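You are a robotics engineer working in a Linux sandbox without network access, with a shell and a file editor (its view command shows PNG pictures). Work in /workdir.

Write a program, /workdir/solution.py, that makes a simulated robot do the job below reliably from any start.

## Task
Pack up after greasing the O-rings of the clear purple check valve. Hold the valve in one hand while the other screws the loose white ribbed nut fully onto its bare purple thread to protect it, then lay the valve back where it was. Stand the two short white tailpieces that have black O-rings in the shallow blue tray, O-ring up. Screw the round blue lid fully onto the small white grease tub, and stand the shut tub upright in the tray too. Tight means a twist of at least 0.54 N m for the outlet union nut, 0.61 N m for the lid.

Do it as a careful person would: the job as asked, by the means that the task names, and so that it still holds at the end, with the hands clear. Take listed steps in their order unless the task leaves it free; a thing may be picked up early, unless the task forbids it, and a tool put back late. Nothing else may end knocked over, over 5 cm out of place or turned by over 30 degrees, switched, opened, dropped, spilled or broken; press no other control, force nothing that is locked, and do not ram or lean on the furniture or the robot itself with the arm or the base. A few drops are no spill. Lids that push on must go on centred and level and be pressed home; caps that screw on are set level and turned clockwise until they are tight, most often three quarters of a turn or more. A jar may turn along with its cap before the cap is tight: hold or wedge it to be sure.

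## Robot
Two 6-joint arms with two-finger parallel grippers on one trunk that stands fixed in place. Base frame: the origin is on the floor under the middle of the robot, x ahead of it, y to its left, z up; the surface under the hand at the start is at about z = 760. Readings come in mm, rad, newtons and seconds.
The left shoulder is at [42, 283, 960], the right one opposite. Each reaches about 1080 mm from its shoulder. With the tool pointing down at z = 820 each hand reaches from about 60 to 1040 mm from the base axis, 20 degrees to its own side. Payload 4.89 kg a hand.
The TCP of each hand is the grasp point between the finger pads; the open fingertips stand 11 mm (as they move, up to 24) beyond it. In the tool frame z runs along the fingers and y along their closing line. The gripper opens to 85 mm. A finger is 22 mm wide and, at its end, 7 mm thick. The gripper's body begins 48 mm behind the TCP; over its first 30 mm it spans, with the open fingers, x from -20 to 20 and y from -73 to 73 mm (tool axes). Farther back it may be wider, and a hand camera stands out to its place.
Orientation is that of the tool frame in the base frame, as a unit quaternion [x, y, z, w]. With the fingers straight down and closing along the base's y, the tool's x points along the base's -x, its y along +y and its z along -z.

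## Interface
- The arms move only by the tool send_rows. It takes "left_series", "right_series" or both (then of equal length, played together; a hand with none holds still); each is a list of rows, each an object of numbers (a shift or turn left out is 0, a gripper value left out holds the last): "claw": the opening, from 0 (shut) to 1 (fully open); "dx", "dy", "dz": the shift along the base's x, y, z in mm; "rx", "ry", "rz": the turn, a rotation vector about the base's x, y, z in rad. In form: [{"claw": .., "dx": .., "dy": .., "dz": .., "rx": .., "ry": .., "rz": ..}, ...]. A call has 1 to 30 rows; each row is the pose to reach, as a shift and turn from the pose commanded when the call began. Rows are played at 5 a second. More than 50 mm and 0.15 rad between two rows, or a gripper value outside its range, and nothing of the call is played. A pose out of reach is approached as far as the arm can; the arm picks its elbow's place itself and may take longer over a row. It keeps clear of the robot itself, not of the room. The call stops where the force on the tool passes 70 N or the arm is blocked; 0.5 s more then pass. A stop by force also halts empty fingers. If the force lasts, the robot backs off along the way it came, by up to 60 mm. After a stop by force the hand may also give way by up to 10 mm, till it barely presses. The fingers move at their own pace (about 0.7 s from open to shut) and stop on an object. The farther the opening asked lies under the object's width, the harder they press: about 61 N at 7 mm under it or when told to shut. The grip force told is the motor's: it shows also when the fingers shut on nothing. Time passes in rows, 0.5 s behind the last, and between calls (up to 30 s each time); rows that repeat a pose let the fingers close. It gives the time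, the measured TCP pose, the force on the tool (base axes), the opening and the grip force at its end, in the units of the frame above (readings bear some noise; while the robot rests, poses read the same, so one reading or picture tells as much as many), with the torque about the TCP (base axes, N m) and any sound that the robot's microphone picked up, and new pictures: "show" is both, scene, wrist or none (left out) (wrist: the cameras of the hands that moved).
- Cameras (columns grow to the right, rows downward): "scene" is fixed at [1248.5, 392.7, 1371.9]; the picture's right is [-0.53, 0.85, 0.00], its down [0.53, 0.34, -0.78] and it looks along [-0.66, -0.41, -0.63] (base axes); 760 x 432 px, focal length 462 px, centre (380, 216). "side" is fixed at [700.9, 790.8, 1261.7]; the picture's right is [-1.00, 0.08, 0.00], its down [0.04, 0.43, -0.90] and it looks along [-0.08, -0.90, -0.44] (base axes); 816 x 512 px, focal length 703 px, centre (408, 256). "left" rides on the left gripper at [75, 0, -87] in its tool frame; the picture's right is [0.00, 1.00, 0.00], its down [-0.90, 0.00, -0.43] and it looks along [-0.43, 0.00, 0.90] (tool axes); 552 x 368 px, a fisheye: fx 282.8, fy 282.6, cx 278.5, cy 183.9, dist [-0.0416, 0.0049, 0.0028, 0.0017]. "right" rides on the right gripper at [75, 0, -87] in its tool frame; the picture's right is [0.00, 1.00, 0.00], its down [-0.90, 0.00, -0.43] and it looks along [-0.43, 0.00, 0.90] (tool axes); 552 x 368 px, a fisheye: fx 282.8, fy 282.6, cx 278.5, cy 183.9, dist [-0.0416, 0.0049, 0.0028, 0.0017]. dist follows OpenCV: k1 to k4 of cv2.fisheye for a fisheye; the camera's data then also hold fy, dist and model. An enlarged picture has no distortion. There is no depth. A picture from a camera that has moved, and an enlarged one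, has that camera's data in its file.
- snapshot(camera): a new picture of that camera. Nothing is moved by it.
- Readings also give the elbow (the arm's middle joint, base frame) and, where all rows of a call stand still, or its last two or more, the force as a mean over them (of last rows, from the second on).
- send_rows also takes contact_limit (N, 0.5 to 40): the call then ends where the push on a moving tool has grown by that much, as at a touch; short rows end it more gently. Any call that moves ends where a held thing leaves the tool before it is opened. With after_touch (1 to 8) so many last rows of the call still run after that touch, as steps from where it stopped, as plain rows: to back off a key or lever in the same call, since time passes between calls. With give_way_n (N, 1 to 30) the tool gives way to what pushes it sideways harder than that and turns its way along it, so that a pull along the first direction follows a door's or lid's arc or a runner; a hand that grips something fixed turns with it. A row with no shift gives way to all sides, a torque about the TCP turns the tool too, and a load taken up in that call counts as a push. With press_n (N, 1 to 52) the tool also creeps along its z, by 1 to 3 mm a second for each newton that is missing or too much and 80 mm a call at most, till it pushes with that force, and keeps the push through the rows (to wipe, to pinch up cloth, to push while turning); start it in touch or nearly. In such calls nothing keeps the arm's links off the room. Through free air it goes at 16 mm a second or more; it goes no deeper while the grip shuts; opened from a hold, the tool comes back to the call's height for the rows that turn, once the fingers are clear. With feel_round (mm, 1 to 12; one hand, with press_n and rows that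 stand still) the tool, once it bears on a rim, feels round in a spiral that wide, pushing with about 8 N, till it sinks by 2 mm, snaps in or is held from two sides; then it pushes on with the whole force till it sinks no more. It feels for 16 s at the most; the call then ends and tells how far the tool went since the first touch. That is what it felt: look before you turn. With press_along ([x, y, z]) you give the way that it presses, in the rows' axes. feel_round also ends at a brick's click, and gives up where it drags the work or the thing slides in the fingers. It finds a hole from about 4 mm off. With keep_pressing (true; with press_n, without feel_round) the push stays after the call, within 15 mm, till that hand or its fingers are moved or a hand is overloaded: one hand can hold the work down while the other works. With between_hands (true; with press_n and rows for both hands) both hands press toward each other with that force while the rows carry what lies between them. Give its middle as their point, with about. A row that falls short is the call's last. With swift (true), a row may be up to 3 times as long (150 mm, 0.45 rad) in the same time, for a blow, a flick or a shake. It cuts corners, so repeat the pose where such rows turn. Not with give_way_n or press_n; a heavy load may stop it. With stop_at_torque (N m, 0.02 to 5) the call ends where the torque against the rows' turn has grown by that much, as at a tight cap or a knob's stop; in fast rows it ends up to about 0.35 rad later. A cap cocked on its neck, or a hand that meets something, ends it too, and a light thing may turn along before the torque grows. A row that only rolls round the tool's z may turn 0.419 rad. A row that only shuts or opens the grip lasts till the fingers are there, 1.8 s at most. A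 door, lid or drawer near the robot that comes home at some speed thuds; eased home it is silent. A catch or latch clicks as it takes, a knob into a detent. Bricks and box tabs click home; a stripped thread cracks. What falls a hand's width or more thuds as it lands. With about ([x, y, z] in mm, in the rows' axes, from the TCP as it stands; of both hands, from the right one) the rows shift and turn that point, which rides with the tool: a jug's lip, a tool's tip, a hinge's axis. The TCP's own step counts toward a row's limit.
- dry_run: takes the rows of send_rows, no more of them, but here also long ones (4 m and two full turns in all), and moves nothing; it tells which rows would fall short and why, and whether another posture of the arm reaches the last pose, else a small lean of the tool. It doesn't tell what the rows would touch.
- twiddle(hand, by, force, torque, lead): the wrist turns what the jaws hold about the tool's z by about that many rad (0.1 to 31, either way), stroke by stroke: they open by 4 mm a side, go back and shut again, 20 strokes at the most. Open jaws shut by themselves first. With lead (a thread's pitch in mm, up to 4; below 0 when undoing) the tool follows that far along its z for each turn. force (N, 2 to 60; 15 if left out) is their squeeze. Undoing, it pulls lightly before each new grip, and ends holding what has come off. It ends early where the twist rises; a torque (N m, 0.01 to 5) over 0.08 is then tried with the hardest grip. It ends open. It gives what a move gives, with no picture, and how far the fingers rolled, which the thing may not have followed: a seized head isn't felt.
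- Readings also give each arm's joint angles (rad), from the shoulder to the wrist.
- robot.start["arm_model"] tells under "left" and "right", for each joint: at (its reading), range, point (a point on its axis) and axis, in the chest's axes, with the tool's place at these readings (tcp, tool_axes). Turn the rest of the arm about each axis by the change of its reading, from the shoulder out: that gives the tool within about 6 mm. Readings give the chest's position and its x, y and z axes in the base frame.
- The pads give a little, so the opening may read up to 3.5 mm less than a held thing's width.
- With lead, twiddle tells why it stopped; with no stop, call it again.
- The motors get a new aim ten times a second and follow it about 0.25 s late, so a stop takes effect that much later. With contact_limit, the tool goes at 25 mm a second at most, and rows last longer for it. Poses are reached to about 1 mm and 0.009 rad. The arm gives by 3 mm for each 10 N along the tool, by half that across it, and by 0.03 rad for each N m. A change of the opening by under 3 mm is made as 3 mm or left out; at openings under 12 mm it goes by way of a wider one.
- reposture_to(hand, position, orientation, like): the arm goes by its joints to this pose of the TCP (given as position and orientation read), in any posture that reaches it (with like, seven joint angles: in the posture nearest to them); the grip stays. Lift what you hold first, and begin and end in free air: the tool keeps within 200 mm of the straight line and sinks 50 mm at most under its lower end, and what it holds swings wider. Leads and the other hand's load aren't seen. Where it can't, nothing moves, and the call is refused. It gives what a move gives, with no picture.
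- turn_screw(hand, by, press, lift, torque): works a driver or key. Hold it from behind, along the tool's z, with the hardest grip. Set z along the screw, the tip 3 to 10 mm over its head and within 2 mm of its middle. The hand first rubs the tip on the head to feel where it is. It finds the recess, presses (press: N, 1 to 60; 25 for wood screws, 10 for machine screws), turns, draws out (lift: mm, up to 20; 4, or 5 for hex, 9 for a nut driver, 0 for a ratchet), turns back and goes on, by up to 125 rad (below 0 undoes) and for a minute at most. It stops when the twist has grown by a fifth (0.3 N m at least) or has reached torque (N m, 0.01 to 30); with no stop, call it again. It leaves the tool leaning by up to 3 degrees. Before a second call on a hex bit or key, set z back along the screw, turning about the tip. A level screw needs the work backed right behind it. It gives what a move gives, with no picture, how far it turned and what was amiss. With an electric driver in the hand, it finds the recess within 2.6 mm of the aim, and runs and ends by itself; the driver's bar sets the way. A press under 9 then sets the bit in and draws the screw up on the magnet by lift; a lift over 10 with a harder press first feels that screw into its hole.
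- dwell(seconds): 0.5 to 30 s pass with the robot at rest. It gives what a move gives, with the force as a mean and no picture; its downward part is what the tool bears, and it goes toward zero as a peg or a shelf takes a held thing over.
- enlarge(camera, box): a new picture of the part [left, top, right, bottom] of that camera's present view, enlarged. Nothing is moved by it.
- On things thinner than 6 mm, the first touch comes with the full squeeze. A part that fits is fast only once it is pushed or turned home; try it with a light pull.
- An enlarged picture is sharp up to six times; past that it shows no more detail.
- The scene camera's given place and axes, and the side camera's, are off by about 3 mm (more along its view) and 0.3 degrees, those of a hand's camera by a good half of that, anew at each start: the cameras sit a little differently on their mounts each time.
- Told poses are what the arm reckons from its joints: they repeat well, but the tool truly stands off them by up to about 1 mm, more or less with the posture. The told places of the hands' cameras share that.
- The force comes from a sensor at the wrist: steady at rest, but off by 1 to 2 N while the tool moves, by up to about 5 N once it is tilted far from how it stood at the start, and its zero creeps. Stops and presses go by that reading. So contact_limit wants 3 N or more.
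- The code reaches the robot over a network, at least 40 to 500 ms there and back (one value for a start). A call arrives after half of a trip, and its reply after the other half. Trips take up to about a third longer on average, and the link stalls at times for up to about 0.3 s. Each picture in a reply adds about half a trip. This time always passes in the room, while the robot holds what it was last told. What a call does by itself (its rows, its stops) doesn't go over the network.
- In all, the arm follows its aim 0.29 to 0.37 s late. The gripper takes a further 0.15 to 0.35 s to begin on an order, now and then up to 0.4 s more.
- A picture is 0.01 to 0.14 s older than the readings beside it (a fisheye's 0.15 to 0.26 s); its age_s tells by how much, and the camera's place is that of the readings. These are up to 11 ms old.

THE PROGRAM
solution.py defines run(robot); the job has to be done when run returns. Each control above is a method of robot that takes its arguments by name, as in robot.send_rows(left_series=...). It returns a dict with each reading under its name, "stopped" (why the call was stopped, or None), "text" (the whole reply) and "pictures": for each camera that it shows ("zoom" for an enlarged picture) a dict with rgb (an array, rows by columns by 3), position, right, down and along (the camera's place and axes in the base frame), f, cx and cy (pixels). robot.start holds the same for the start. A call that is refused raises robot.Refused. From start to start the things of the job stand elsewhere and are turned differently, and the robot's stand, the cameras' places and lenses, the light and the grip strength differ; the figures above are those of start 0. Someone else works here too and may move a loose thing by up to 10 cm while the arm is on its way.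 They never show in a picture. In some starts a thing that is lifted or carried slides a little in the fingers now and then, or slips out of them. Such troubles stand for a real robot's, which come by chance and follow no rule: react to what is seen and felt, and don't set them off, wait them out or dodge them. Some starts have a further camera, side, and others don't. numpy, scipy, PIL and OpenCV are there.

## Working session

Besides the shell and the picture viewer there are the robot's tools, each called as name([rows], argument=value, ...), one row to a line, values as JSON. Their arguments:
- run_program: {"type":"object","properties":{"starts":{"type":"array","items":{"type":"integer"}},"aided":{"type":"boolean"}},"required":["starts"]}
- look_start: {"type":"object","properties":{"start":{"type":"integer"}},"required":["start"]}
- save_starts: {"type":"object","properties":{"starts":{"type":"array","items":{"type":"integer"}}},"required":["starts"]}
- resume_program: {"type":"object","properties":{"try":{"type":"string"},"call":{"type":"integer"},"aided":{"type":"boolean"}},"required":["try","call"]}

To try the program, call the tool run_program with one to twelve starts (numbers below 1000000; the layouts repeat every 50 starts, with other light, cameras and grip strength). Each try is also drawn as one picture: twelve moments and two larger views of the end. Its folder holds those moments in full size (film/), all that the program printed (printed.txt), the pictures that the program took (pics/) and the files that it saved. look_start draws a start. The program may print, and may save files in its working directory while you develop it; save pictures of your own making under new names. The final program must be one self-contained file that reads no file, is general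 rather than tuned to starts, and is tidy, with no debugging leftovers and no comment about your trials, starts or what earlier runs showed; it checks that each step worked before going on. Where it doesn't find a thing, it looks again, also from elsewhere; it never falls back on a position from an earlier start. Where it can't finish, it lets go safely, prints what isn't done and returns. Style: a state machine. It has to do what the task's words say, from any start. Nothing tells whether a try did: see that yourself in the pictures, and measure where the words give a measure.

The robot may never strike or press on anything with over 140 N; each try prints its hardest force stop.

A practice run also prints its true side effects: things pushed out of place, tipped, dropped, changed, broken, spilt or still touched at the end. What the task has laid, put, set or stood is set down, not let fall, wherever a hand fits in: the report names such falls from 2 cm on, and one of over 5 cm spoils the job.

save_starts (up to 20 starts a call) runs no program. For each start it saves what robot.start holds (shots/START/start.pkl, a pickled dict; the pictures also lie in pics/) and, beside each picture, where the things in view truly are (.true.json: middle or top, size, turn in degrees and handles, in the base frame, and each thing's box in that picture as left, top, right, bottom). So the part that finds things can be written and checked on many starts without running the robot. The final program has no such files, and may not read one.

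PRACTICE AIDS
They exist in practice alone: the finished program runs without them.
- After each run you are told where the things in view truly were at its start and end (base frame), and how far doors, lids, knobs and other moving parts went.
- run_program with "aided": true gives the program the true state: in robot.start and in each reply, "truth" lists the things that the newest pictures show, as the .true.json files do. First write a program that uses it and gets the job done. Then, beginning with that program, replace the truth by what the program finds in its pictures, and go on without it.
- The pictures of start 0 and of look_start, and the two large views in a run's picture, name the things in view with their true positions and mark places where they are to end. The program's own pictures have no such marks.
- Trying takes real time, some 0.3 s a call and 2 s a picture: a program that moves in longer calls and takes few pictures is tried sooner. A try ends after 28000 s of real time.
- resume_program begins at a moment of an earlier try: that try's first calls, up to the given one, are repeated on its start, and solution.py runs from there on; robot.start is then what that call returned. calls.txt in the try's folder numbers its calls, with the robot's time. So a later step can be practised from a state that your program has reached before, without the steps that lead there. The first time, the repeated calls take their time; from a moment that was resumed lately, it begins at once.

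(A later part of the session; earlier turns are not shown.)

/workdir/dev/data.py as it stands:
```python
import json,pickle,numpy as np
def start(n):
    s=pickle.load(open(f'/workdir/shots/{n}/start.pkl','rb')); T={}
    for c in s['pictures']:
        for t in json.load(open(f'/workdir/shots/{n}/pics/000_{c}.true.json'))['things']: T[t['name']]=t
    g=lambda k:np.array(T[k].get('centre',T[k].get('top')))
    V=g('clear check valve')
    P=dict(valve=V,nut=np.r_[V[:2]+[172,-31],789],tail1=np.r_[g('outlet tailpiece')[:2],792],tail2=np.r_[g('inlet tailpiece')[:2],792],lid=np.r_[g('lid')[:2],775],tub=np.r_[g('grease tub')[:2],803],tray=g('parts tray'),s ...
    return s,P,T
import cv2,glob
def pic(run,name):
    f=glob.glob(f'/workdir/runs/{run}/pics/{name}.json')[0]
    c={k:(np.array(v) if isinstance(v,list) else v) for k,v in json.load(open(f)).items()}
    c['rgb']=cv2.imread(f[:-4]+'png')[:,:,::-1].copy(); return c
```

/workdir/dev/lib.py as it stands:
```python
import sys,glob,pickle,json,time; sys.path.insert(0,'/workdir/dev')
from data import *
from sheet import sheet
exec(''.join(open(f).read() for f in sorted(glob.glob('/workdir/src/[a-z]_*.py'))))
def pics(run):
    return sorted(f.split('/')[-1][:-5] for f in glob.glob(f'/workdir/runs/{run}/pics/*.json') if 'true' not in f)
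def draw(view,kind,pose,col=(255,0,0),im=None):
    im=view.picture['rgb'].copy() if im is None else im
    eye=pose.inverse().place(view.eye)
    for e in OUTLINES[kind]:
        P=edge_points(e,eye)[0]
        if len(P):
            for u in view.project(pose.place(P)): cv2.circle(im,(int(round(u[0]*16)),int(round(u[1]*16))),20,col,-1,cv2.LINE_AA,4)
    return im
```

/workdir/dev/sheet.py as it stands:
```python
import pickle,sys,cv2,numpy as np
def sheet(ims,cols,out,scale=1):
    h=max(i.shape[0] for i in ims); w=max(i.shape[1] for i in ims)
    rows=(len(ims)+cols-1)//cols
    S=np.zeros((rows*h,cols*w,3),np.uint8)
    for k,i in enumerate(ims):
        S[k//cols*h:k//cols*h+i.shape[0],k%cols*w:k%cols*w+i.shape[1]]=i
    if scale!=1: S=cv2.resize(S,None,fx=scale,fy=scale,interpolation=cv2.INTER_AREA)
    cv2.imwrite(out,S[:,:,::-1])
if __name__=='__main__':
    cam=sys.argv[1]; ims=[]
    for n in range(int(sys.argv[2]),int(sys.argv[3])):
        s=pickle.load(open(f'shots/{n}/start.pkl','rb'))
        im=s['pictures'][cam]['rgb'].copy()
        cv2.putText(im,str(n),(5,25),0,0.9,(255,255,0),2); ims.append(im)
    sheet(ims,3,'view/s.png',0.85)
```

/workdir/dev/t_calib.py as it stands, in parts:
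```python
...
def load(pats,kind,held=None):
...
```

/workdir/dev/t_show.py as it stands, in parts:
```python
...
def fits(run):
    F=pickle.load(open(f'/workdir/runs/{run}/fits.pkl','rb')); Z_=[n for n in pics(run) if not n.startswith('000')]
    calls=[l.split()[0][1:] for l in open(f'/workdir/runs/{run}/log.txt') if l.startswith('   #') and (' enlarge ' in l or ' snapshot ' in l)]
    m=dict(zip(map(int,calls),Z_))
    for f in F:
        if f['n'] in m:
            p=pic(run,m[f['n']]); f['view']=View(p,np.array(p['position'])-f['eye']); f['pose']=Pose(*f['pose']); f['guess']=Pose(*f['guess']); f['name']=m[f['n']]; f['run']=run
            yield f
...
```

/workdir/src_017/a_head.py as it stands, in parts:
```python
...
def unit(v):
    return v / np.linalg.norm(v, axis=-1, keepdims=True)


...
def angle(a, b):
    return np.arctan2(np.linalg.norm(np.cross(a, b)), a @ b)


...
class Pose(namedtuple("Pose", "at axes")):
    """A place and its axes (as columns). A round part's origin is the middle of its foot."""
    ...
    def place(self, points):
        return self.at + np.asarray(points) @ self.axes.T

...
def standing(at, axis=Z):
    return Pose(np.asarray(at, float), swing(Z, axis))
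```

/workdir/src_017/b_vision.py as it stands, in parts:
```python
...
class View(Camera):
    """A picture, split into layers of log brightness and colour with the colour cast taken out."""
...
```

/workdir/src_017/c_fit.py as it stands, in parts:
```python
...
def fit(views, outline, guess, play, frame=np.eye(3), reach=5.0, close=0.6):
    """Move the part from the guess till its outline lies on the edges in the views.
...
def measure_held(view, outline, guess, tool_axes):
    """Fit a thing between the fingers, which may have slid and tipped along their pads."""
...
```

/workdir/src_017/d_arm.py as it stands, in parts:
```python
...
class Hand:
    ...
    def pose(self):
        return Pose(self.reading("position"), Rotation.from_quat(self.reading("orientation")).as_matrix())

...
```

```bash
cd /workdir/dev && cat > t_heldshow.py <<'EOF'
from lib import *
def heldcase(run,k):
    f=pickle.load(open(f'/workdir/runs/{run}/fits.pkl','rb'))[k]
    P=[n for n in pics(run) if n.endswith('zoom')]
    J={n:json.load(open(f'/workdir/runs/{run}/pics/{n}.json')) for n in P}
    G=Pose(*f['guess']); tgt=G.place(14.5*Z)
    def sc(n):
        j=J[n]; d=unit(tgt-np.array(j['position']))
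        return np.linalg.norm(np.array(j['position'])-f['eye'])+30*angle(d,np.array(j['along']))+0.02*abs(int(n[:3])-f['n'])
    n=min(P,key=sc); p=pic(run,n); v=View(p,p['position']-f['eye'])
    h=min(('left','right'),key=lambda h:np.linalg.norm(np.array(f['r'][h+'_position'])-f['eye']))
    return f,v,Rotation.from_quat(f['r'][h+'_orientation']).as_matrix()
if __name__=='__main__':
    ims=[]
    for a in sys.argv[1:]:
        run,k=a.split('#'); f,v,ax=heldcase(run,int(k))
        T=standing(np.array(f['truth']['outlet union nut']['centre'])-14.5*Z)
        t=fit([v],'held nut',T,[1,1,1,0.008,0.02,0.008],ax,2.0)
        m=measure_held(v,'held nut',Pose(*f['guess']),ax)
        print(a,'guess-true',(f['guess'][0]-T.at).round(1),'near truth',round(t.support,2),(t.pose.at-T.at).round(1),'now',round(m.support,2),(m.pose.at-T.at).round(1))
        im=draw(v,'held nut',Pose(*f['pose'])); ims.append(cv2.resize(draw(v,'held nut',t.pose,(0,200,0),im),(480,480),interpolation=cv2.INTER_AREA))
    sheet(ims,2,'/workdir/view/a.png')
EOF
python t_heldshow.py 018_start3012#2 018_start3012#3 017_start1104#2 018_start3020#2
```

```text
018_start3012#2 guess-true [-0.5  0.1  0.1] near truth 0.65 [-1.   1.3 -0.2] now 0.66 [-0.4  2.2  7.7]
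018_start3012#3 guess-true [-1.1 -0.9 12.9] near truth 0.54 [ 1.  -0.9  0.4] now 0.6 [ 0.7 -1.   7.4]
017_start1104#2 guess-true [ 1.6  1.3 -0.1] near truth 0.57 [1.9 1.1 0.1] now 0.67 [ 1.   0.3 -7.4]
018_start3020#2 guess-true [ 0.1  1.8 -0.5] near truth 0.64 [0.6 2.  0.6] now 0.66 [ 0.6  1.  -7.1]
```

View /workdir/view/a.png

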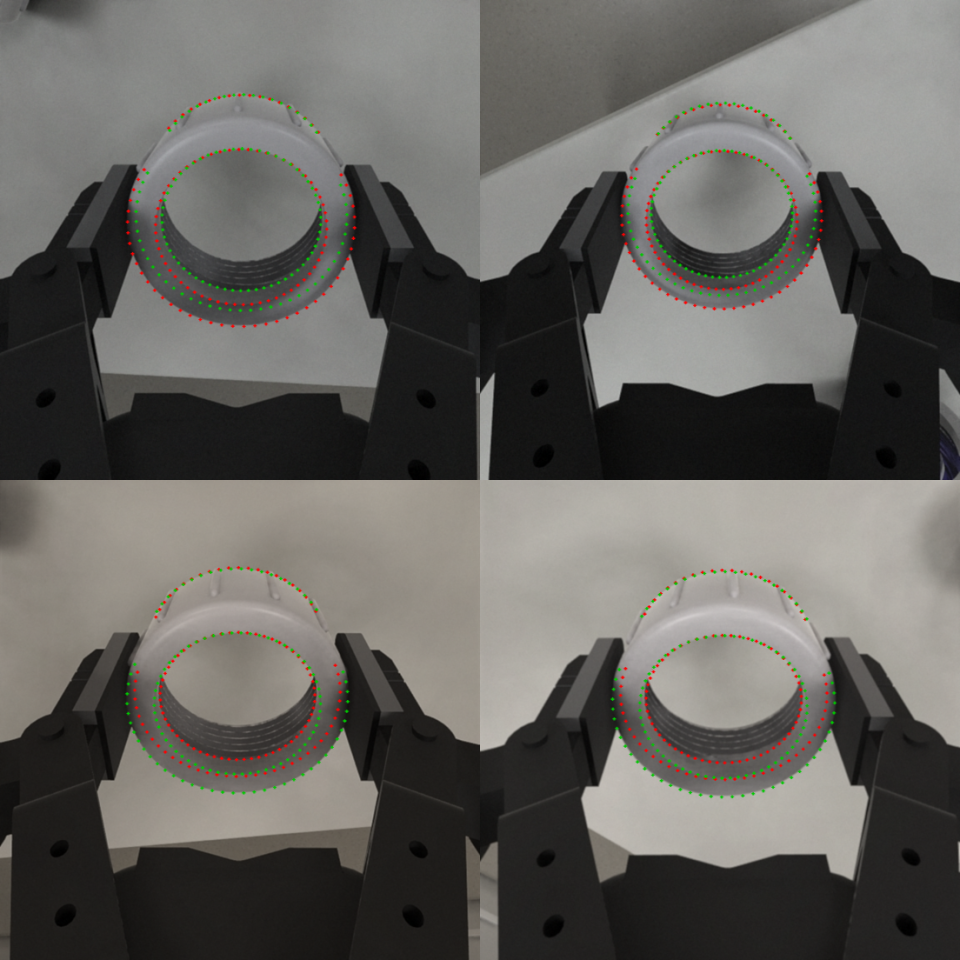

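```bash
cd /workdir; ls; wc -l src/*.py
```

```text
dev
pics
runs
shots
solution.py
src
src_009
src_011
src_014
src_017
start0
view
   98 src/a_head.py
  155 src/b_vision.py
  181 src/c_fit.py
  273 src/d_arm.py
  215 src/e_room.py
  296 src/f_bench.py
  173 src/g_rescue.py
  492 src/h_job.py
 1883 total
```

```bash
cd /workdir; cat src/a_head.py src/b_vision.py
```

```text
"""Pack up after greasing a check valve's O-rings.

The left hand holds the valve upright while the right screws the loose nut on, and lays it
back. The two tailpieces go into the tray. One hand screws the lid onto the tub and tightens
it while the other holds the tub; then the tub is stood in the tray. The steps are the states
of the class Job, at the end of this file.

Lengths are in mm, angles in rad, forces in N and torques in N m, all in the base frame.
"""
from collections import namedtuple

import cv2
import numpy as np
from scipy.spatial.transform import Rotation

X, Y, Z = np.eye(3)
TABLE = 760.0
TABLE_CORNER = 250.0                        # the top lies where x - |y| is more than this
BENCH = (200.0, 1200.0, -500.0, 500.0)      # x and y limits of the area that is searched
VALVES = ("valve", "capped valve")          # the valve with its thread bare, and with the nut on


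# ---------------------------------------------------------------- geometry

def unit(v):
    return v / np.linalg.norm(v, axis=-1, keepdims=True)


def rot(vector):
    return Rotation.from_rotvec(vector).as_matrix()


def rotvec(matrix):
    return Rotation.from_matrix(matrix).as_rotvec()


def angle(a, b):
    return np.arctan2(np.linalg.norm(np.cross(a, b)), a @ b)


def swing(a, b):
    """The shortest rotation that takes direction a to direction b."""
    normal = np.cross(a, b)
    if np.linalg.norm(normal) < 1e-9:
        normal = np.cross(a, X if abs(a[0]) < 0.9 else Y)
    return rot(unit(normal) * angle(a, b))


def heading(yaw):
    return np.array([np.cos(yaw), np.sin(yaw), 0.0])


def bearing(v):
    return np.arctan2(v[1], v[0])


def level(point, height=0.0):
    """The point moved to that height above the table."""
    return np.array([point[0], point[1], TABLE + height])


def apart(a, b):
    return np.hypot(a[0] - b[0], a[1] - b[1])


def aim(yaw, tilt=0.0, camera_ahead=False):
    """Tool axes whose fingers lean by tilt from straight down toward the heading yaw."""
    axes = rot(Z * yaw) @ rot(-Y * tilt) @ np.diag([-1.0, 1.0, -1.0])
    return axes @ np.diag([-1.0, -1.0, 1.0]) if camera_ahead else axes


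class Pose(namedtuple("Pose", "at axes")):
    """A place and its axes (as columns). A round part's origin is the middle of its foot."""

    @property
    def z(self):
        return self.axes[:, 2]

    def __mul__(self, other):
        return Pose(self.at + self.axes @ other.at, self.axes @ other.axes)

    def inverse(self):
        return Pose(-self.axes.T @ self.at, self.axes.T)

    def place(self, points):
        return self.at + np.asarray(points) @ self.axes.T

    def shifted(self, shift):
        return Pose(self.at + shift, self.axes)

    def turned(self, turn, about):
        return Pose(about + turn @ (self.at - about), turn @ self.axes)


def standing(at, axis=Z):
    return Pose(np.asarray(at, float), swing(Z, axis))


# ---------------------------------------------------------------- pictures

class Camera:
    """A pinhole or fisheye camera; its pose has the picture's right, down and along as axes."""

    def __init__(self, lens, pose=None):
        self.picture = lens
        self.pose = pose or Pose(np.asarray(lens["position"], float),
                                 np.array([lens["right"], lens["down"], lens["along"]], float).T)
        self.eye = self.pose.at
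        self.height, self.width = lens["rgb"].shape[:2]

    def project(self, points):
        c = self.picture
        x, y, z = np.moveaxis((np.asarray(points) - self.eye) @ self.pose.axes, -1, 0)
        if c.get("dist") is None:
            scale = 1.0 / np.maximum(z, 1e-3)
        else:
            r = np.hypot(x, y) + 1e-9
            t = np.minimum(np.arctan2(r, z), 1.5)
            scale = t * np.polyval(np.r_[np.asarray(c["dist"])[::-1], 1.0], t * t) / r
        return np.stack([c["cx"] + c["f"] * x * scale, c["cy"] + c.get("fy", c["f"]) * y * scale], -1)

    def pixels_per_mm(self, points):
        return self.picture["f"] / np.linalg.norm(np.asarray(points) - self.eye, axis=-1)

    def box(self, point, radius):
        """The part of the picture that shows a ball round the point, or None if it is out of sight."""
        size = np.array([self.width, self.height])
        middle, half = self.project(point), max(40.0, radius * self.pixels_per_mm(point))
        low, high = np.maximum(middle - half, 0), np.minimum(middle + half, size)
        return [int(v) for v in (*low, *high)] if np.all(high - low > 30) else None


class View(Camera):
    """A picture, split into layers of log brightness and colour with the colour cast taken out."""

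    def __init__(self, picture, error=0.0):
        pose = Camera(picture).pose
        super().__init__(picture, pose.shifted(-error))
        rgb = np.log(cv2.GaussianBlur(picture["rgb"].astype(np.float32), (0, 0), 0.8) + 10.0)
        light = rgb.mean(axis=2)
        r, g, b = np.moveaxis(rgb - np.median(rgb[light >= np.percentile(light, 65)], axis=0), 2, 0)
        self.layers = {"light": (r + g + b) / 3, "blue": b - r, "yellow": np.minimum(r, g) - b,
                       "purple": np.minimum(r - g + 0.08, (b - g) / 2),
                       "colour": np.maximum(np.maximum(r, g), b) - np.minimum(np.minimum(r, g), b)}

    def sample(self, layer, pixels):
        """The layer at a two-dimensional array of pixels; NaN outside of the picture."""
        pixels = np.clip(pixels, -10, 5000).astype(np.float32)
        return cv2.remap(self.layers[layer], pixels, None, cv2.INTER_LINEAR,
                         borderMode=cv2.BORDER_CONSTANT, borderValue=np.nan)


def grid(area, cell, height):
    x, y = np.meshgrid(np.arange(area[0], area[1], cell), np.arange(area[2], area[3], cell), indexing="ij")
    return np.stack([x, y, np.full_like(x, TABLE + height)], -1)


def around(point, reach):
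    return point[0] - reach, point[0] + reach, point[1] - reach, point[1] + reach


# How a standing part's top face looks: its height, and tests of the form (layer, radius a,
# radius b, none, full), met as layer(b) - layer(a) rises from none to full all round.
PATTERNS = {
    "nut": (29.0, [("light", 18, 25.5, 0.0, 0.25), ("light", 8, 25.5, 0.0, 0.25),
                   ("yellow", 10, 26, -0.07, -0.03), ("blue", 10, 26, -0.2, -0.1)]),
    "tailpiece": (32.0, [("light", 10, 17, 0.0, 0.35), ("light", 21, 17, -0.1, 0.1),
                         ("light", 3, 23.5, 0.0, 0.2), ("blue", 10, 24, -0.2, -0.1)]),
    "open tub": (43.0, [("yellow", 30, 8, 0.0, 0.08), ("yellow", 30, 16, 0.0, 0.05),
                        ("light", 19, 23, -0.04, 0.1), ("colour", 8, 30, -0.7, -0.45)]),
    "lid": (15.0, [("blue", 40, 22, 0.1, 0.5), ("blue", 40, 8, 0.1, 0.5), ("blue", 31, 24, -0.1, 0.3)]),
    "tub": (46.5, [("blue", 40, 22, 0.1, 0.5), ("blue", 40, 8, 0.1, 0.5), ("blue", 31, 24, -0.1, 0.3)]),
}


def spot_round(view, kind, area, cell=2.0, count=4):
    """Places in the area where a part of this kind seems to stand, as (score, pose)."""
    height, tests = PATTERNS[kind]
    margin = int(np.ceil(41 / cell))
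    points = grid(np.add(area, margin * cell * np.array([-1, 1, -1, 1])), cell, height)
    pixels = view.project(points)
    inner = points[margin:-margin, margin:-margin]
    score = np.ones(inner.shape[:2], np.float32)
    for layer, a, b, none, full in tests:
        plane = cv2.GaussianBlur(view.sample(layer, pixels), (3, 3), 0.8 / cell)
        met = np.zeros_like(score)
        for turn in np.arange(16) * np.pi / 8:
            rings = []
            for radius in (a, b):
                i, j = margin + radius / cell * heading(turn)[:2]
                rings.append(cv2.warpAffine(plane, np.array([[1, 0, -j], [0, 1, -i]]), score.shape[::-1]))
            met += np.nan_to_num(np.clip((rings[1] - rings[0] - none) / (full - none), -1, 1)) / 16
        score *= np.maximum(met, 0)
    found = []
    smooth = cv2.GaussianBlur(score, (0, 0), 1.2 / cell)
    for _ in range(count):
        best = np.unravel_index(np.argmax(smooth), score.shape)
        if score[best] < 0.15:
            break
        found.append((float(score[best]), standing(level(inner[best]))))
        smooth[np.linalg.norm(inner - inner[best], axis=2) < 35] = score[best] = 0
    return found


def blobs(view, layer, threshold, area, height, gap):
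    """The patches of a colour on a level plane, as the (x, y) of their cells of 2 by 2 mm."""
    points = grid(area, 2.0, height)
    mask = (np.nan_to_num(view.sample(layer, view.project(points))) > threshold).astype(np.uint8)
    mask = cv2.morphologyEx(mask, cv2.MORPH_OPEN, np.ones((2, 2), np.uint8))
    mask = cv2.morphologyEx(mask, cv2.MORPH_CLOSE, cv2.getStructuringElement(cv2.MORPH_ELLIPSE, (gap, gap)))
    count, labels, stats, _ = cv2.connectedComponentsWithStats(mask)
    return [points[labels == i][:, :2].astype(np.float32) for i in range(1, count) if stats[i, cv2.CC_STAT_AREA] > 300]


def rectangle(cells):
    """Middle, length, width and heading of the smallest rectangle round the cells."""
    middle, (length, width), degrees = cv2.minAreaRect(cells)
    if length < width:
        return middle, width, length, np.radians(degrees + 90)
    return middle, length, width, np.radians(degrees)


def spot_tray(view, area):
    found = []
    for cells in blobs(view, "blue", 0.4, area, 12.0, 3):
        middle, length, width, yaw = rectangle(cells)
        filled = min(1, 4 * len(cells) / (length * width))
        score = filled * np.exp(-((length - 175) / 35) ** 2 - ((width - 125) / 35) ** 2)
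        found.append((score, Pose(level(middle), rot(Z * yaw))))
    return found


def spot_valve(view, area):
    """Lying valves; which end is which is left to the outline."""
    found = []
    for cells in blobs(view, "purple", 0.06, area, 30.5, 15):
        middle, length, width, _ = rectangle(cells)
        yaw = bearing(np.linalg.eigh(np.cov(cells.T))[1][:, 1])
        score = np.exp(-((length - 120) / 50) ** 2 - ((width - 62) / 35) ** 2)
        found.append((score, standing(level(middle, 30.5), heading(yaw))))
    return found


def spot(view, kind, area):
    if kind == "tray":
        found = spot_tray(view, area)
    elif kind in VALVES:
        found = spot_valve(view, area)
    else:
        found = spot_round(view, kind, area)
    return sorted((f for f in found if f[0] > 0.15), key=lambda f: -f[0])
```

```bash
cd /workdir; cat src/c_fit.py src/d_arm.py
```

```text
# ---------------------------------------------------------------- outlines

# An edge of a round part. "face" is a circle on an end face, "rim" the part of an end's border
# that stands out against the background, "flank" the two sides of a cylinder. `more` is the way
# the end faces (+1 or -1), or where the flank ends. `sign` tells whether the layer rises (+1)
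# or falls (-1) outward across the edge, or may do either (0).
Edge = namedtuple("Edge", "shape height more radius layer sign")

VALVE_BODY = [Edge("flank", -32.0, 32.0, 30.0, "light", 1), Edge("flank", 37.0, 42.0, 21.0, "light", 1),
              Edge("flank", -42.0, -37.0, 21.0, "light", 1)]
TAILPIECE_TOP = [Edge("face", 32.0, 1, 14.3, "light", 1), Edge("face", 32.0, 1, 19.15, "light", -1),
                 Edge("face", 32.0, 1, 22.15, "light", 1)]
LID_TOP = [Edge("rim", 14.5, 1, 27.0, "blue", -1), Edge("flank", 2.0, 13.0, 27.0, "blue", -1)]
SHUT_TUB = [Edge("rim", 46.0, 1, 27.0, "blue", -1), Edge("flank", 33.0, 44.0, 27.0, "blue", -1),
            Edge("rim", 27.5, -1, 27.5, "blue", -1), Edge("rim", 3.0, -1, 32.3, "light", 0)]
OUTLINES = {
    "nut": [Edge("face", 28.5, 1, 22.0, "light", 1)],
    "held nut": [Edge("face", 28.5, 1, 22.05, "light", 0), Edge("rim", 0.0, -1, 30.3, "light", 0),
                 Edge("rim", 28.15, 1, 29.3, "light", -1)],
    "tailpiece": TAILPIECE_TOP,
    "open tub": [Edge("face", 43.0, 1, 21.8, "light", 1), Edge("rim", 43.0, 1, 24.3, "light", -1)],
    "lid": LID_TOP + [Edge("rim", 0.0, -1, 27.0, "blue", -1)],
    "lid top": LID_TOP,
    "tub": SHUT_TUB,
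    "tub foot": SHUT_TUB[3:],
    "valve": VALVE_BODY + [Edge("flank", 46.0, 60.0, 26.2, "light", 1), Edge("rim", 62.0, 1, 25.5, "light", 1)],
    "capped valve": VALVE_BODY,
    "valve end": [Edge("rim", 60.5, 1, 26.35, "blue", -1), Edge("face", 63.0, 1, 16.05, "light", -1),
                  Edge("face", 35.9, 1, 15.7, "light", 1), Edge("face", -15.0, 1, 18.1, "light", -1)],
    "whole nut": [Edge("face", 28.5, 1, 22.05, "light", 1), Edge("face", 0.0, -1, 27.15, "light", 1),
                  Edge("rim", 28.15, 1, 29.3, "light", 0), Edge("rim", 0.0, -1, 29.6, "light", 0),
                  Edge("flank", 3.0, 26.0, 30.2, "light", 0)],
    "whole tailpiece": [*TAILPIECE_TOP, Edge("face", 0.0, -1, 16.7, "light", 1), Edge("rim", 32.0, 1, 24.7, "light", 0),
                        Edge("rim", 0.0, -1, 21.0, "light", 0), Edge("flank", 2.0, 18.0, 21.0, "light", 0)],
    "whole lid": LID_TOP + [Edge("rim", 0.0, -1, 27.0, "blue", -1), Edge("face", 0.0, -1, 25.0, "light", 1)],
    "whole tub": SHUT_TUB[:2] + [Edge("rim", 3.0, -1, 32.0, "light", 0)],
    "tray": [Edge("tray", 20.0, 1, (85.0, 60.0), "blue", -1), Edge("tray", 0.0, -1, (85.0, 60.0), "blue", -1)],
}

Fit = namedtuple("Fit", "pose support hits")


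def edge_points(edge, eye):
    """Points, tangents and outward normals of what shows of an edge, in the part's axes."""
    if edge.shape == "flank":
        half = np.arccos(min(1.0, edge.radius / np.hypot(eye[0], eye[1])))
        heights = np.arange(edge.height, edge.more + 0.1, 2.5)
        normals = np.repeat([heading(bearing(eye) + half), heading(bearing(eye) - half)], len(heights), axis=0)
        return normals * edge.radius + np.tile(heights, 2)[:, None] * Z, np.tile(Z, (len(normals), 1)), normals
    if edge.shape == "tray":
        normals = np.repeat([X, Y, -X, -Y], 15, axis=0)
        points = (normals + np.cross(Z, normals) * np.tile(np.linspace(-0.8, 0.8, 15), 4)[:, None]) * [*edge.radius, 0]
    else:
        normals = np.array([heading(a) for a in np.arange(60) * np.pi / 30])
        points = normals * edge.radius
    points = points + edge.height * Z
    face_shows = (eye[2] - edge.height) * edge.more > 0
    wall_shows = np.sum(normals * (eye - points), axis=1) > 0
    shows = np.full(len(points), face_shows) if edge.shape == "face" else wall_shows != face_shows
    return points[shows], np.cross(Z, normals)[shows], normals[shows]


def find_edges(view, outline, pose, reach):
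    """Outline points, their normals in the picture, and how far (mm) along these the edge lies."""
    eye = pose.inverse().place(view.eye)
    step = min(0.25, reach / 8)
    steps = np.arange(-reach - 3 * step, reach + 3.01 * step, step)
    rows = [(np.zeros((0, 3)), np.zeros((0, 2)), np.zeros(0))]
    for edge in OUTLINES[outline]:
        points, tangents, normals = edge_points(edge, eye)
        if not len(points):
            continue
        world = pose.place(points)
        pixels = view.project(world)
        along, outward = (view.project(pose.place(points + 0.05 * way)) - pixels for way in (tangents, normals))
        across = unit(along @ [[0.0, 1.0], [-1.0, 0.0]] + 1e-12)
        across *= np.sign(np.sum(across * outward, axis=1))[:, None]
        scale = view.pixels_per_mm(world)
        profile = view.sample(edge.layer, pixels[:, None] + steps[:, None] * (across * scale[:, None])[:, None])
        slope = cv2.GaussianBlur(np.gradient(profile, step, axis=1), (0, 1), 0.2 / step)
        inside = ~np.isnan(slope[:, len(steps) // 2])
        slope = np.nan_to_num(np.abs(slope) if edge.sign == 0 else slope * edge.sign)
        middle = slope[:, 1:-1]
        peaks = np.where((middle >= slope[:, :-2]) & (middle > slope[:, 2:]), np.maximum(middle, 0), 0)
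        best = np.argmax(np.sqrt(peaks) * np.exp(-0.5 * (steps[1:-1] / reach) ** 2), axis=1)
        before, top, after = (slope[np.arange(len(best)), best + k] for k in range(3))
        offset = steps[best + 1] + step * np.clip(0.5 * (after - before) / (2 * top - before - after + 1e-9), -1, 1)
        offset[peaks[np.arange(len(best)), best] < 0.035] = np.nan
        rows.append((world[inside], across[inside] / scale[inside, None], offset[inside]))
    return [np.concatenate(column) for column in zip(*rows)]


def edge_slopes(view, outline, pose, reach, frame):
    """How far the edges lie from the outline, and how that changes as the part moves along and about the frame."""
    world, across, offset = find_edges(view, outline, pose, reach)
    moves = np.array([*(np.broadcast_to(axis, world.shape) for axis in frame.T),
                      *(np.cross(axis, world - pose.at) for axis in frame.T)])
    slopes = np.sum((view.project(world + 1e-3 * moves) - view.project(world)) * across, axis=2).T / 1e-3
    return np.c_[offset, slopes][~np.isnan(offset)]


def fit(views, outline, guess, play, frame=np.eye(3), reach=5.0, close=0.6):
    """Move the part from the guess till its outline lies on the edges in the views.

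    play: how far it is likely to be off, along and about the axes of frame. The support is
    the share of the outline that has an edge closer than `close`; hits is how many points that is.
    """
    play = np.asarray(play, float)
    pose, change = guess, np.zeros(6)
    for width in np.geomspace(reach, 1.5 * close, 6):
        rows = np.vstack([edge_slopes(view, outline, pose, width, frame) for view in views])
        if len(rows) < 15:
            return Fit(guess, 0.0, 0)
        offset, slopes, step = rows[:, 0], rows[:, 1:] * play, np.zeros(6)
        for _ in range(6):
            weight = 20.0 / len(rows) / (0.15 * width) ** 2 / (1 + ((offset - slopes @ step) / (0.4 * width)) ** 2) ** 2
            step = np.linalg.solve(slopes.T @ (slopes * weight[:, None]) + np.eye(6),
                                   slopes.T @ (weight * offset) - change / np.maximum(play, 1e-9))
        change = change + step * play
        pose = Pose(guess.at + frame @ change[:3], rot(frame @ change[3:]) @ guess.axes)
    offset = np.concatenate([find_edges(view, outline, pose, 2.5 * close)[2] for view in views])
    hits = int(np.sum(np.abs(np.nan_to_num(offset, nan=9.0)) < close))
    return Fit(pose, hits / max(len(offset), 30), hits)


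def best_fit(fits, enough=1.0):
    """The fit with the most support, or the first one that has enough."""
    best = None
    for found in fits:
        if best is None or found.support > best.support:
            best = found
        if best.support > enough:
            break
    return best


def purple_share(view, valve, start, end):
    """How much of the valve's near side is purple between two places along its axis."""
    eye = valve.inverse().place(view.eye)
    points = [[22.0 * heading(bearing(eye) + a) + s * Z for a in np.linspace(-0.8, 0.8, 9)]
              for s in np.linspace(start, end, 7)]
    return float(np.mean(np.nan_to_num(view.sample("purple", view.project(valve.place(points)))) > 0.06))


def fit_valve(view, kind, guess):
    """Fit the lying valve; the support is cut where its ends have the wrong colours."""
    found = fit([view], kind, guess, [8, 8, 1, 0, 0, 0.15], close=1.0)
    inlet = purple_share(view, found.pose, -72, -54)
    if kind == "capped valve":
        outlet = purple_share(view, found.pose, 54, 72)
    else:
        outlet = 1 - purple_share(view, found.pose, 48, 60)
    return found._replace(support=found.support * np.clip(1.3 - inlet - outlet, 0, 1))


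def measure(view, kind, guess):
    """Fit a thing that rests on the table, or in the tray, near the guess."""
    if kind == "tray":
        return fit([view], kind, guess, [10, 10, 1, 0, 0, 0.1], reach=14.0, close=1.2)
    if kind in VALVES:
        ways = (guess.z, -guess.z) if kind == "valve" else (guess.z,)
        return best_fit(fit_valve(view, kind, standing(guess.at - back * way + side * np.cross(Z, way), way))
                        for way in ways for back in range(-28, 33, 6) for side in (0, -6, 6))
    shifts = [np.zeros(3)] + [reach * heading(a) for reach in (4.0, 9.0) for a in np.arange(0, 6.2, 4.2 / reach)]
    return best_fit((fit([view], kind, guess.shifted(shift), [6, 6, 2, 0, 0, 0], reach=4.0) for shift in shifts), 0.9)


def measure_held(view, outline, guess, tool_axes):
    """Fit a thing between the fingers, which may have slid and tipped along their pads."""
    draws = np.random.default_rng(0).normal(size=(300, 4)) * [5.0, 2.0, 6.0, 0.07]
    best, merit = Fit(guess, 0.0, 0), 0.0
    for k, draw in enumerate(draws):
        *slide, tip = draw * min(k / 20, 1.15)
        start = guess.turned(rot(tool_axes[:, 1] * tip), guess.at).shifted(tool_axes @ slide)
        found = fit([view], outline, start, [3, 2, 3, 0.008, 0.06, 0.008], tool_axes, 3.0)
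        if found.support - 0.3 * angle(found.pose.z, guess.z) > merit:
            best, merit = found, found.support - 0.3 * angle(found.pose.z, guess.z)
        if merit > (0.88 if k < 60 else 0.74):
            break
    return best

# ---------------------------------------------------------------- arms

FULL_OPENING = 85.0
ROLL_LIMIT = 2.85           # how far the last joint is used, either way


class Mishap(Exception):
    """A step did not work out; the job goes on from a new look at the bench."""


def tip_length(opening):
    """How far the fingertips stand beyond the TCP."""
    return np.sqrt(57.8 ** 2 - (opening / 2 - 5.4) ** 2) - 33.4


def row(shift, turn):
    return dict(zip(("dx", "dy", "dz", "rx", "ry", "rz"), map(float, (*shift, *turn))))


def turning_rows(turn, step):
    """Rows that make the turn in equal steps of at most that size."""
    count = int(np.ceil(np.linalg.norm(turn) / step))
    return [row(np.zeros(3), turn * k / count) for k in range(1, count + 1)]


class Kinematics:
    """The arm's chain of joints, from the model that the robot gives."""

    def __init__(self, model, chest):
        self.used = [i for i, axis in enumerate(model["axis"]) if np.any(axis)]
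        self.rest = np.array(model["at"])[self.used]
        self.limits = np.array(model["range"])[self.used] + [0.1, -0.1]
        self.limits[2, 0] = 0.27            # keep the elbow a little bent
        self.points = chest.place(np.array(model["point"])[self.used])
        self.axes = unit(np.array(model["axis"])[self.used] @ chest.axes.T)
        self.tool = chest * Pose(np.array(model["tcp"]), rot(rotvec(np.array(model["tool_axes"]).T)))

    def forward(self, joints):
        """The tool's pose, and a point on and the direction of each joint's axis."""
        moved = Pose(np.zeros(3), np.eye(3))
        points, axes = [], []
        for turn, point, axis in zip(rot(self.axes * (joints - self.rest)[:, None]), self.points, self.axes):
            points.append(moved.place(point))
            axes.append(moved.axes @ axis)
            moved = moved * Pose(point - turn @ point, turn)
        return moved * self.tool, np.array(points), np.array(axes)

    def solve(self, target):
        """Joint angles for the pose, with the elbow up and the wrist outward, or None."""
        joints = self.rest.copy()
        for _ in range(30):
            pose, points, axes = self.forward(joints)
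            error = np.r_[(target.at - pose.at) / 300, np.cross(pose.z, target.z)]
            shifts, leans = np.cross(axes, pose.at - points).T / 300, axes.T - np.outer(pose.z, axes @ pose.z)
            jacobian = np.vstack([shifts, leans])[:, :5]
            if np.abs(error).max() < 1e-3:
                roll = rotvec(target.axes @ pose.axes.T) @ axes[5]
                joints[5] = (joints[5] + roll + np.pi) % (2 * np.pi) - np.pi
                return joints if np.all((joints > self.limits[:, 0]) & (joints < self.limits[:, 1])) else None
            step = np.linalg.solve(jacobian.T @ jacobian + 1e-3 * np.eye(5), jacobian.T @ error)
            joints[:5] += step * min(1.0, 0.6 / np.abs(step).max())
            joints[2] = max(joints[2], 0.15)
        return None


class Link:
    """The robot, with its newest readings."""

    def __init__(self, robot):
        self.robot = robot
        self.readings = robot.start

    def call(self, control, **arguments):
        try:
            reply = getattr(self.robot, control)(**arguments)
        except self.robot.Refused as refusal:
            raise Mishap(f"{control} was refused: {refusal}") from refusal
        if "left_position" in reply:
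            self.readings = reply
        return reply

    def picture(self, camera, box=None):
        if box is None:
            return self.call("snapshot", camera=camera)["pictures"][camera]
        return self.call("enlarge", camera=camera, box=box)["pictures"]["zoom"]


class Hand:
    """An arm with its gripper, its camera and what it holds."""

    def __init__(self, link, name):
        start = link.robot.start
        self.link, self.name = link, name
        self.side = 1.0 if name == "left" else -1.0
        chest = Pose(np.array(start["chest position"]), np.array(start["chest axes"]).T)
        self.arm = Kinematics(start["arm_model"][name], chest)
        self.base = self.arm.points[0]
        self.roll_sense = np.sign(self.arm.axes[5] @ self.arm.tool.z)
        self.lens = start["pictures"][name]
        self.mount = self.pose.inverse() * Camera(self.lens).pose
        self.camera_error = np.zeros(3)     # told minus true place of the camera, in the tool's axes
        self.load = None                    # the thing in the fingers
        self.grip = None                    # its pose in the tool's axes

    def reading(self, name):
        return np.array(self.link.readings[f"{self.name}_{name}"], float)

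    @property
    def pose(self):
        return Pose(self.reading("position"), Rotation.from_quat(self.reading("orientation")).as_matrix())

    @property
    def held(self):
        return self.pose * self.grip

    @property
    def joints(self):
        return self.reading("joint angles")[self.arm.used]

    @property
    def opening(self):
        return float(self.reading("opening"))

    @property
    def roll(self):
        """The last joint's angle, growing as the tool turns a right-hand thread on."""
        return self.roll_sense * self.joints[5]

    @property
    def twist_felt(self):
        """The torque about the tool's z; positive where it resists screwing on."""
        return float(-self.reading("ft_torque") @ self.pose.z)

    def with_roll(self, pose, roll):
        """The pose turned about the tool's z so that the last joint stands at that roll."""
        for turn in (0.0, 1.0):
            turned = Pose(pose.at, pose.axes @ rot(Z * turn))
            joints = self.arm.solve(turned)
            if joints is not None:
                return Pose(pose.at, turned.axes @ rot(Z * (roll - self.roll_sense * joints[5])))
        raise Mishap(f"the {self.name} hand cannot reach {pose.at.round()}")

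    def reachable(self, pose):
        """The pose, drawn in toward the shoulder as far as the arm needs."""
        inward = heading(bearing(self.base - pose.at))
        nearer = (pose.shifted(shift * inward) for shift in range(0, 100, 10))
        return next((other for other in nearer if self.arm.solve(other) is not None), pose)

    def look(self, point=None, radius=None):
        """The hand camera's view: whole, or enlarged round the point."""
        box = None if point is None else Camera(self.lens, self.pose * self.mount).box(point, radius)
        return View(self.link.picture(self.name, box), self.pose.axes @ self.camera_error)

    def send(self, rows, **options):
        """Play rows; returns why they were stopped, if they were."""
        stopped = self.link.call("send_rows", **{f"{self.name}_series": rows}, **options)["stopped"]
        self.check_load()
        return stopped

    def check_load(self):
        if self.load and self.opening < self.load.part.width - 12:
            lost, self.load = self.load, None
            lost.lose(self.pose.at)
            raise Mishap(f"the {lost.name} slipped out of the {self.name} hand")

    def play(self, poses, opening=None, settle=1, **options):
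        """Go through the poses, one a row, and rest at the last for some rows."""
        poses = list(poses) + [poses[-1]] * settle
        for first in range(0, len(poses), 30):
            origin, turn, rows = self.pose, np.zeros(3), []
            for pose in poses[first:first + 30]:
                turn, before = rotvec(pose.axes @ origin.axes.T), turn
                if np.linalg.norm(turn - before) > np.pi:
                    turn = turn - 2 * np.pi * unit(turn)
                rows.append(row(pose.at - origin.at, turn))
                if opening is not None:
                    rows[-1]["claw"] = float(np.clip(opening / FULL_OPENING, 0, 1))
            stopped = self.send(rows, **options)
            if stopped:
                return stopped
        return None

    def line(self, start, end, step):
        """Poses along a straight line; the turn is made the way round that the joints allow."""
        turn = rotvec(end.axes @ start.axes.T)
        shares = np.linspace(0, 1, 17)
        first, last = self.arm.solve(start), self.arm.solve(end)
        first = self.joints if first is None else first
        if np.linalg.norm(turn) < 0.4 and (last is None or abs(last[5] - first[5]) < np.pi):
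            axes = [rot(u * turn) @ start.axes for u in shares]
        elif last is None:
            raise Mishap(f"the {self.name} hand cannot reach {end.at.round()}")
        else:
            axes = [self.arm.forward(first + u * (last - first))[0].axes for u in shares]
            axes[0], axes[-1] = start.axes, end.axes
        turns = [rotvec(b @ a.T) for a, b in zip(axes, axes[1:])]
        count = int(max(1, np.ceil(np.linalg.norm(end.at - start.at) / step),
                        np.ceil(16 * np.linalg.norm(turns, axis=1).max() / 0.13)))
        poses = []
        for u in np.arange(1, count + 1) / count:
            k = min(int(16 * u), 15)
            poses.append(Pose(start.at + u * (end.at - start.at), rot((16 * u - k) * turns[k]) @ axes[k]))
        return poses

    def move(self, *targets, opening=None, settle=1):
        """Straight lines through free air."""
        poses, start = [], self.pose
        for target in targets:
            poses += self.line(start, target, 30.0 if self.load else 42.0)
            start = target
        stopped = self.play(poses, opening, settle)
        if not stopped and 3 < np.linalg.norm(self.pose.at - start.at) < 25:
            stopped = self.play([start])
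        if stopped or np.linalg.norm(self.pose.at - start.at) > 8:
            raise Mishap(f"the {self.name} hand did not get to {start.at.round()}: {stopped}")

    def align(self, target, tolerance=0.3):
        """Go to a pose nearby and trim away what is left of the error."""
        for _ in range(3):
            self.move(target, settle=2)
            if np.linalg.norm(self.pose.at - target.at) < tolerance:
                break

    def feel(self, target, step=4.0, limit=5.0):
        """Go slowly toward the target; tells whether something was touched on the way."""
        return bool(self.play(self.line(self.pose, target, step), contact_limit=limit))

    def fingers(self, opening):
        self.play([self.pose], opening)

    def twist(self, by, step, axis, **options):
        """Turn about the z of the pose `axis` as onto a right-hand thread; tells whether it was stopped."""
        return bool(self.send(turning_rows(-by * axis.z, step), about=(axis.at - self.pose.at).tolist(), **options))

    def roll_to(self, roll):
        self.send(turning_rows((roll - self.roll) * self.pose.z, 0.4))

    def torque(self):
        """The twist felt after a rest."""
        self.link.call("dwell", seconds=0.5)
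        return self.twist_felt

    def hold(self, thing, pose):
        """Note that the thing, at this pose, is in the fingers; these keep it in their middle."""
        grip = self.pose.inverse() * pose
        pinch = grip.at if thing.kind in VALVES else grip.place(thing.part.pinch * Z)
        self.load, self.grip, thing.lost_at = thing, grip.shifted(-pinch[1] * Y), None

    def find_between(self, thing, outline, guess):
        """Measure a thing that is between the fingers."""
        view = self.look(guess.place(thing.part.pinch * Z), 55)
        found = measure_held(view, outline, guess, self.pose.axes)
        if found.support < 0.5:
            raise Mishap(f"the {thing.name} is not between the fingers as it should be")
        return found.pose

    def check_grip(self, outline=None):
        """Measure the load anew: it may have slid."""
        self.hold(self.load, self.find_between(self.load, outline or self.load.part.held, self.held))

    def grasp(self, thing, width):
        """Shut the fingers on the thing; tells whether something of that width is between them."""
        self.fingers(0.0)
        if abs(self.opening - width) < 4.5:
            self.hold(thing, thing.pose)
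        return self.load is thing

    def let_go(self, margin=11.0):
        if self.load:
            self.load.pose = self.held
        self.load = None
        self.fingers(self.opening + margin)
```

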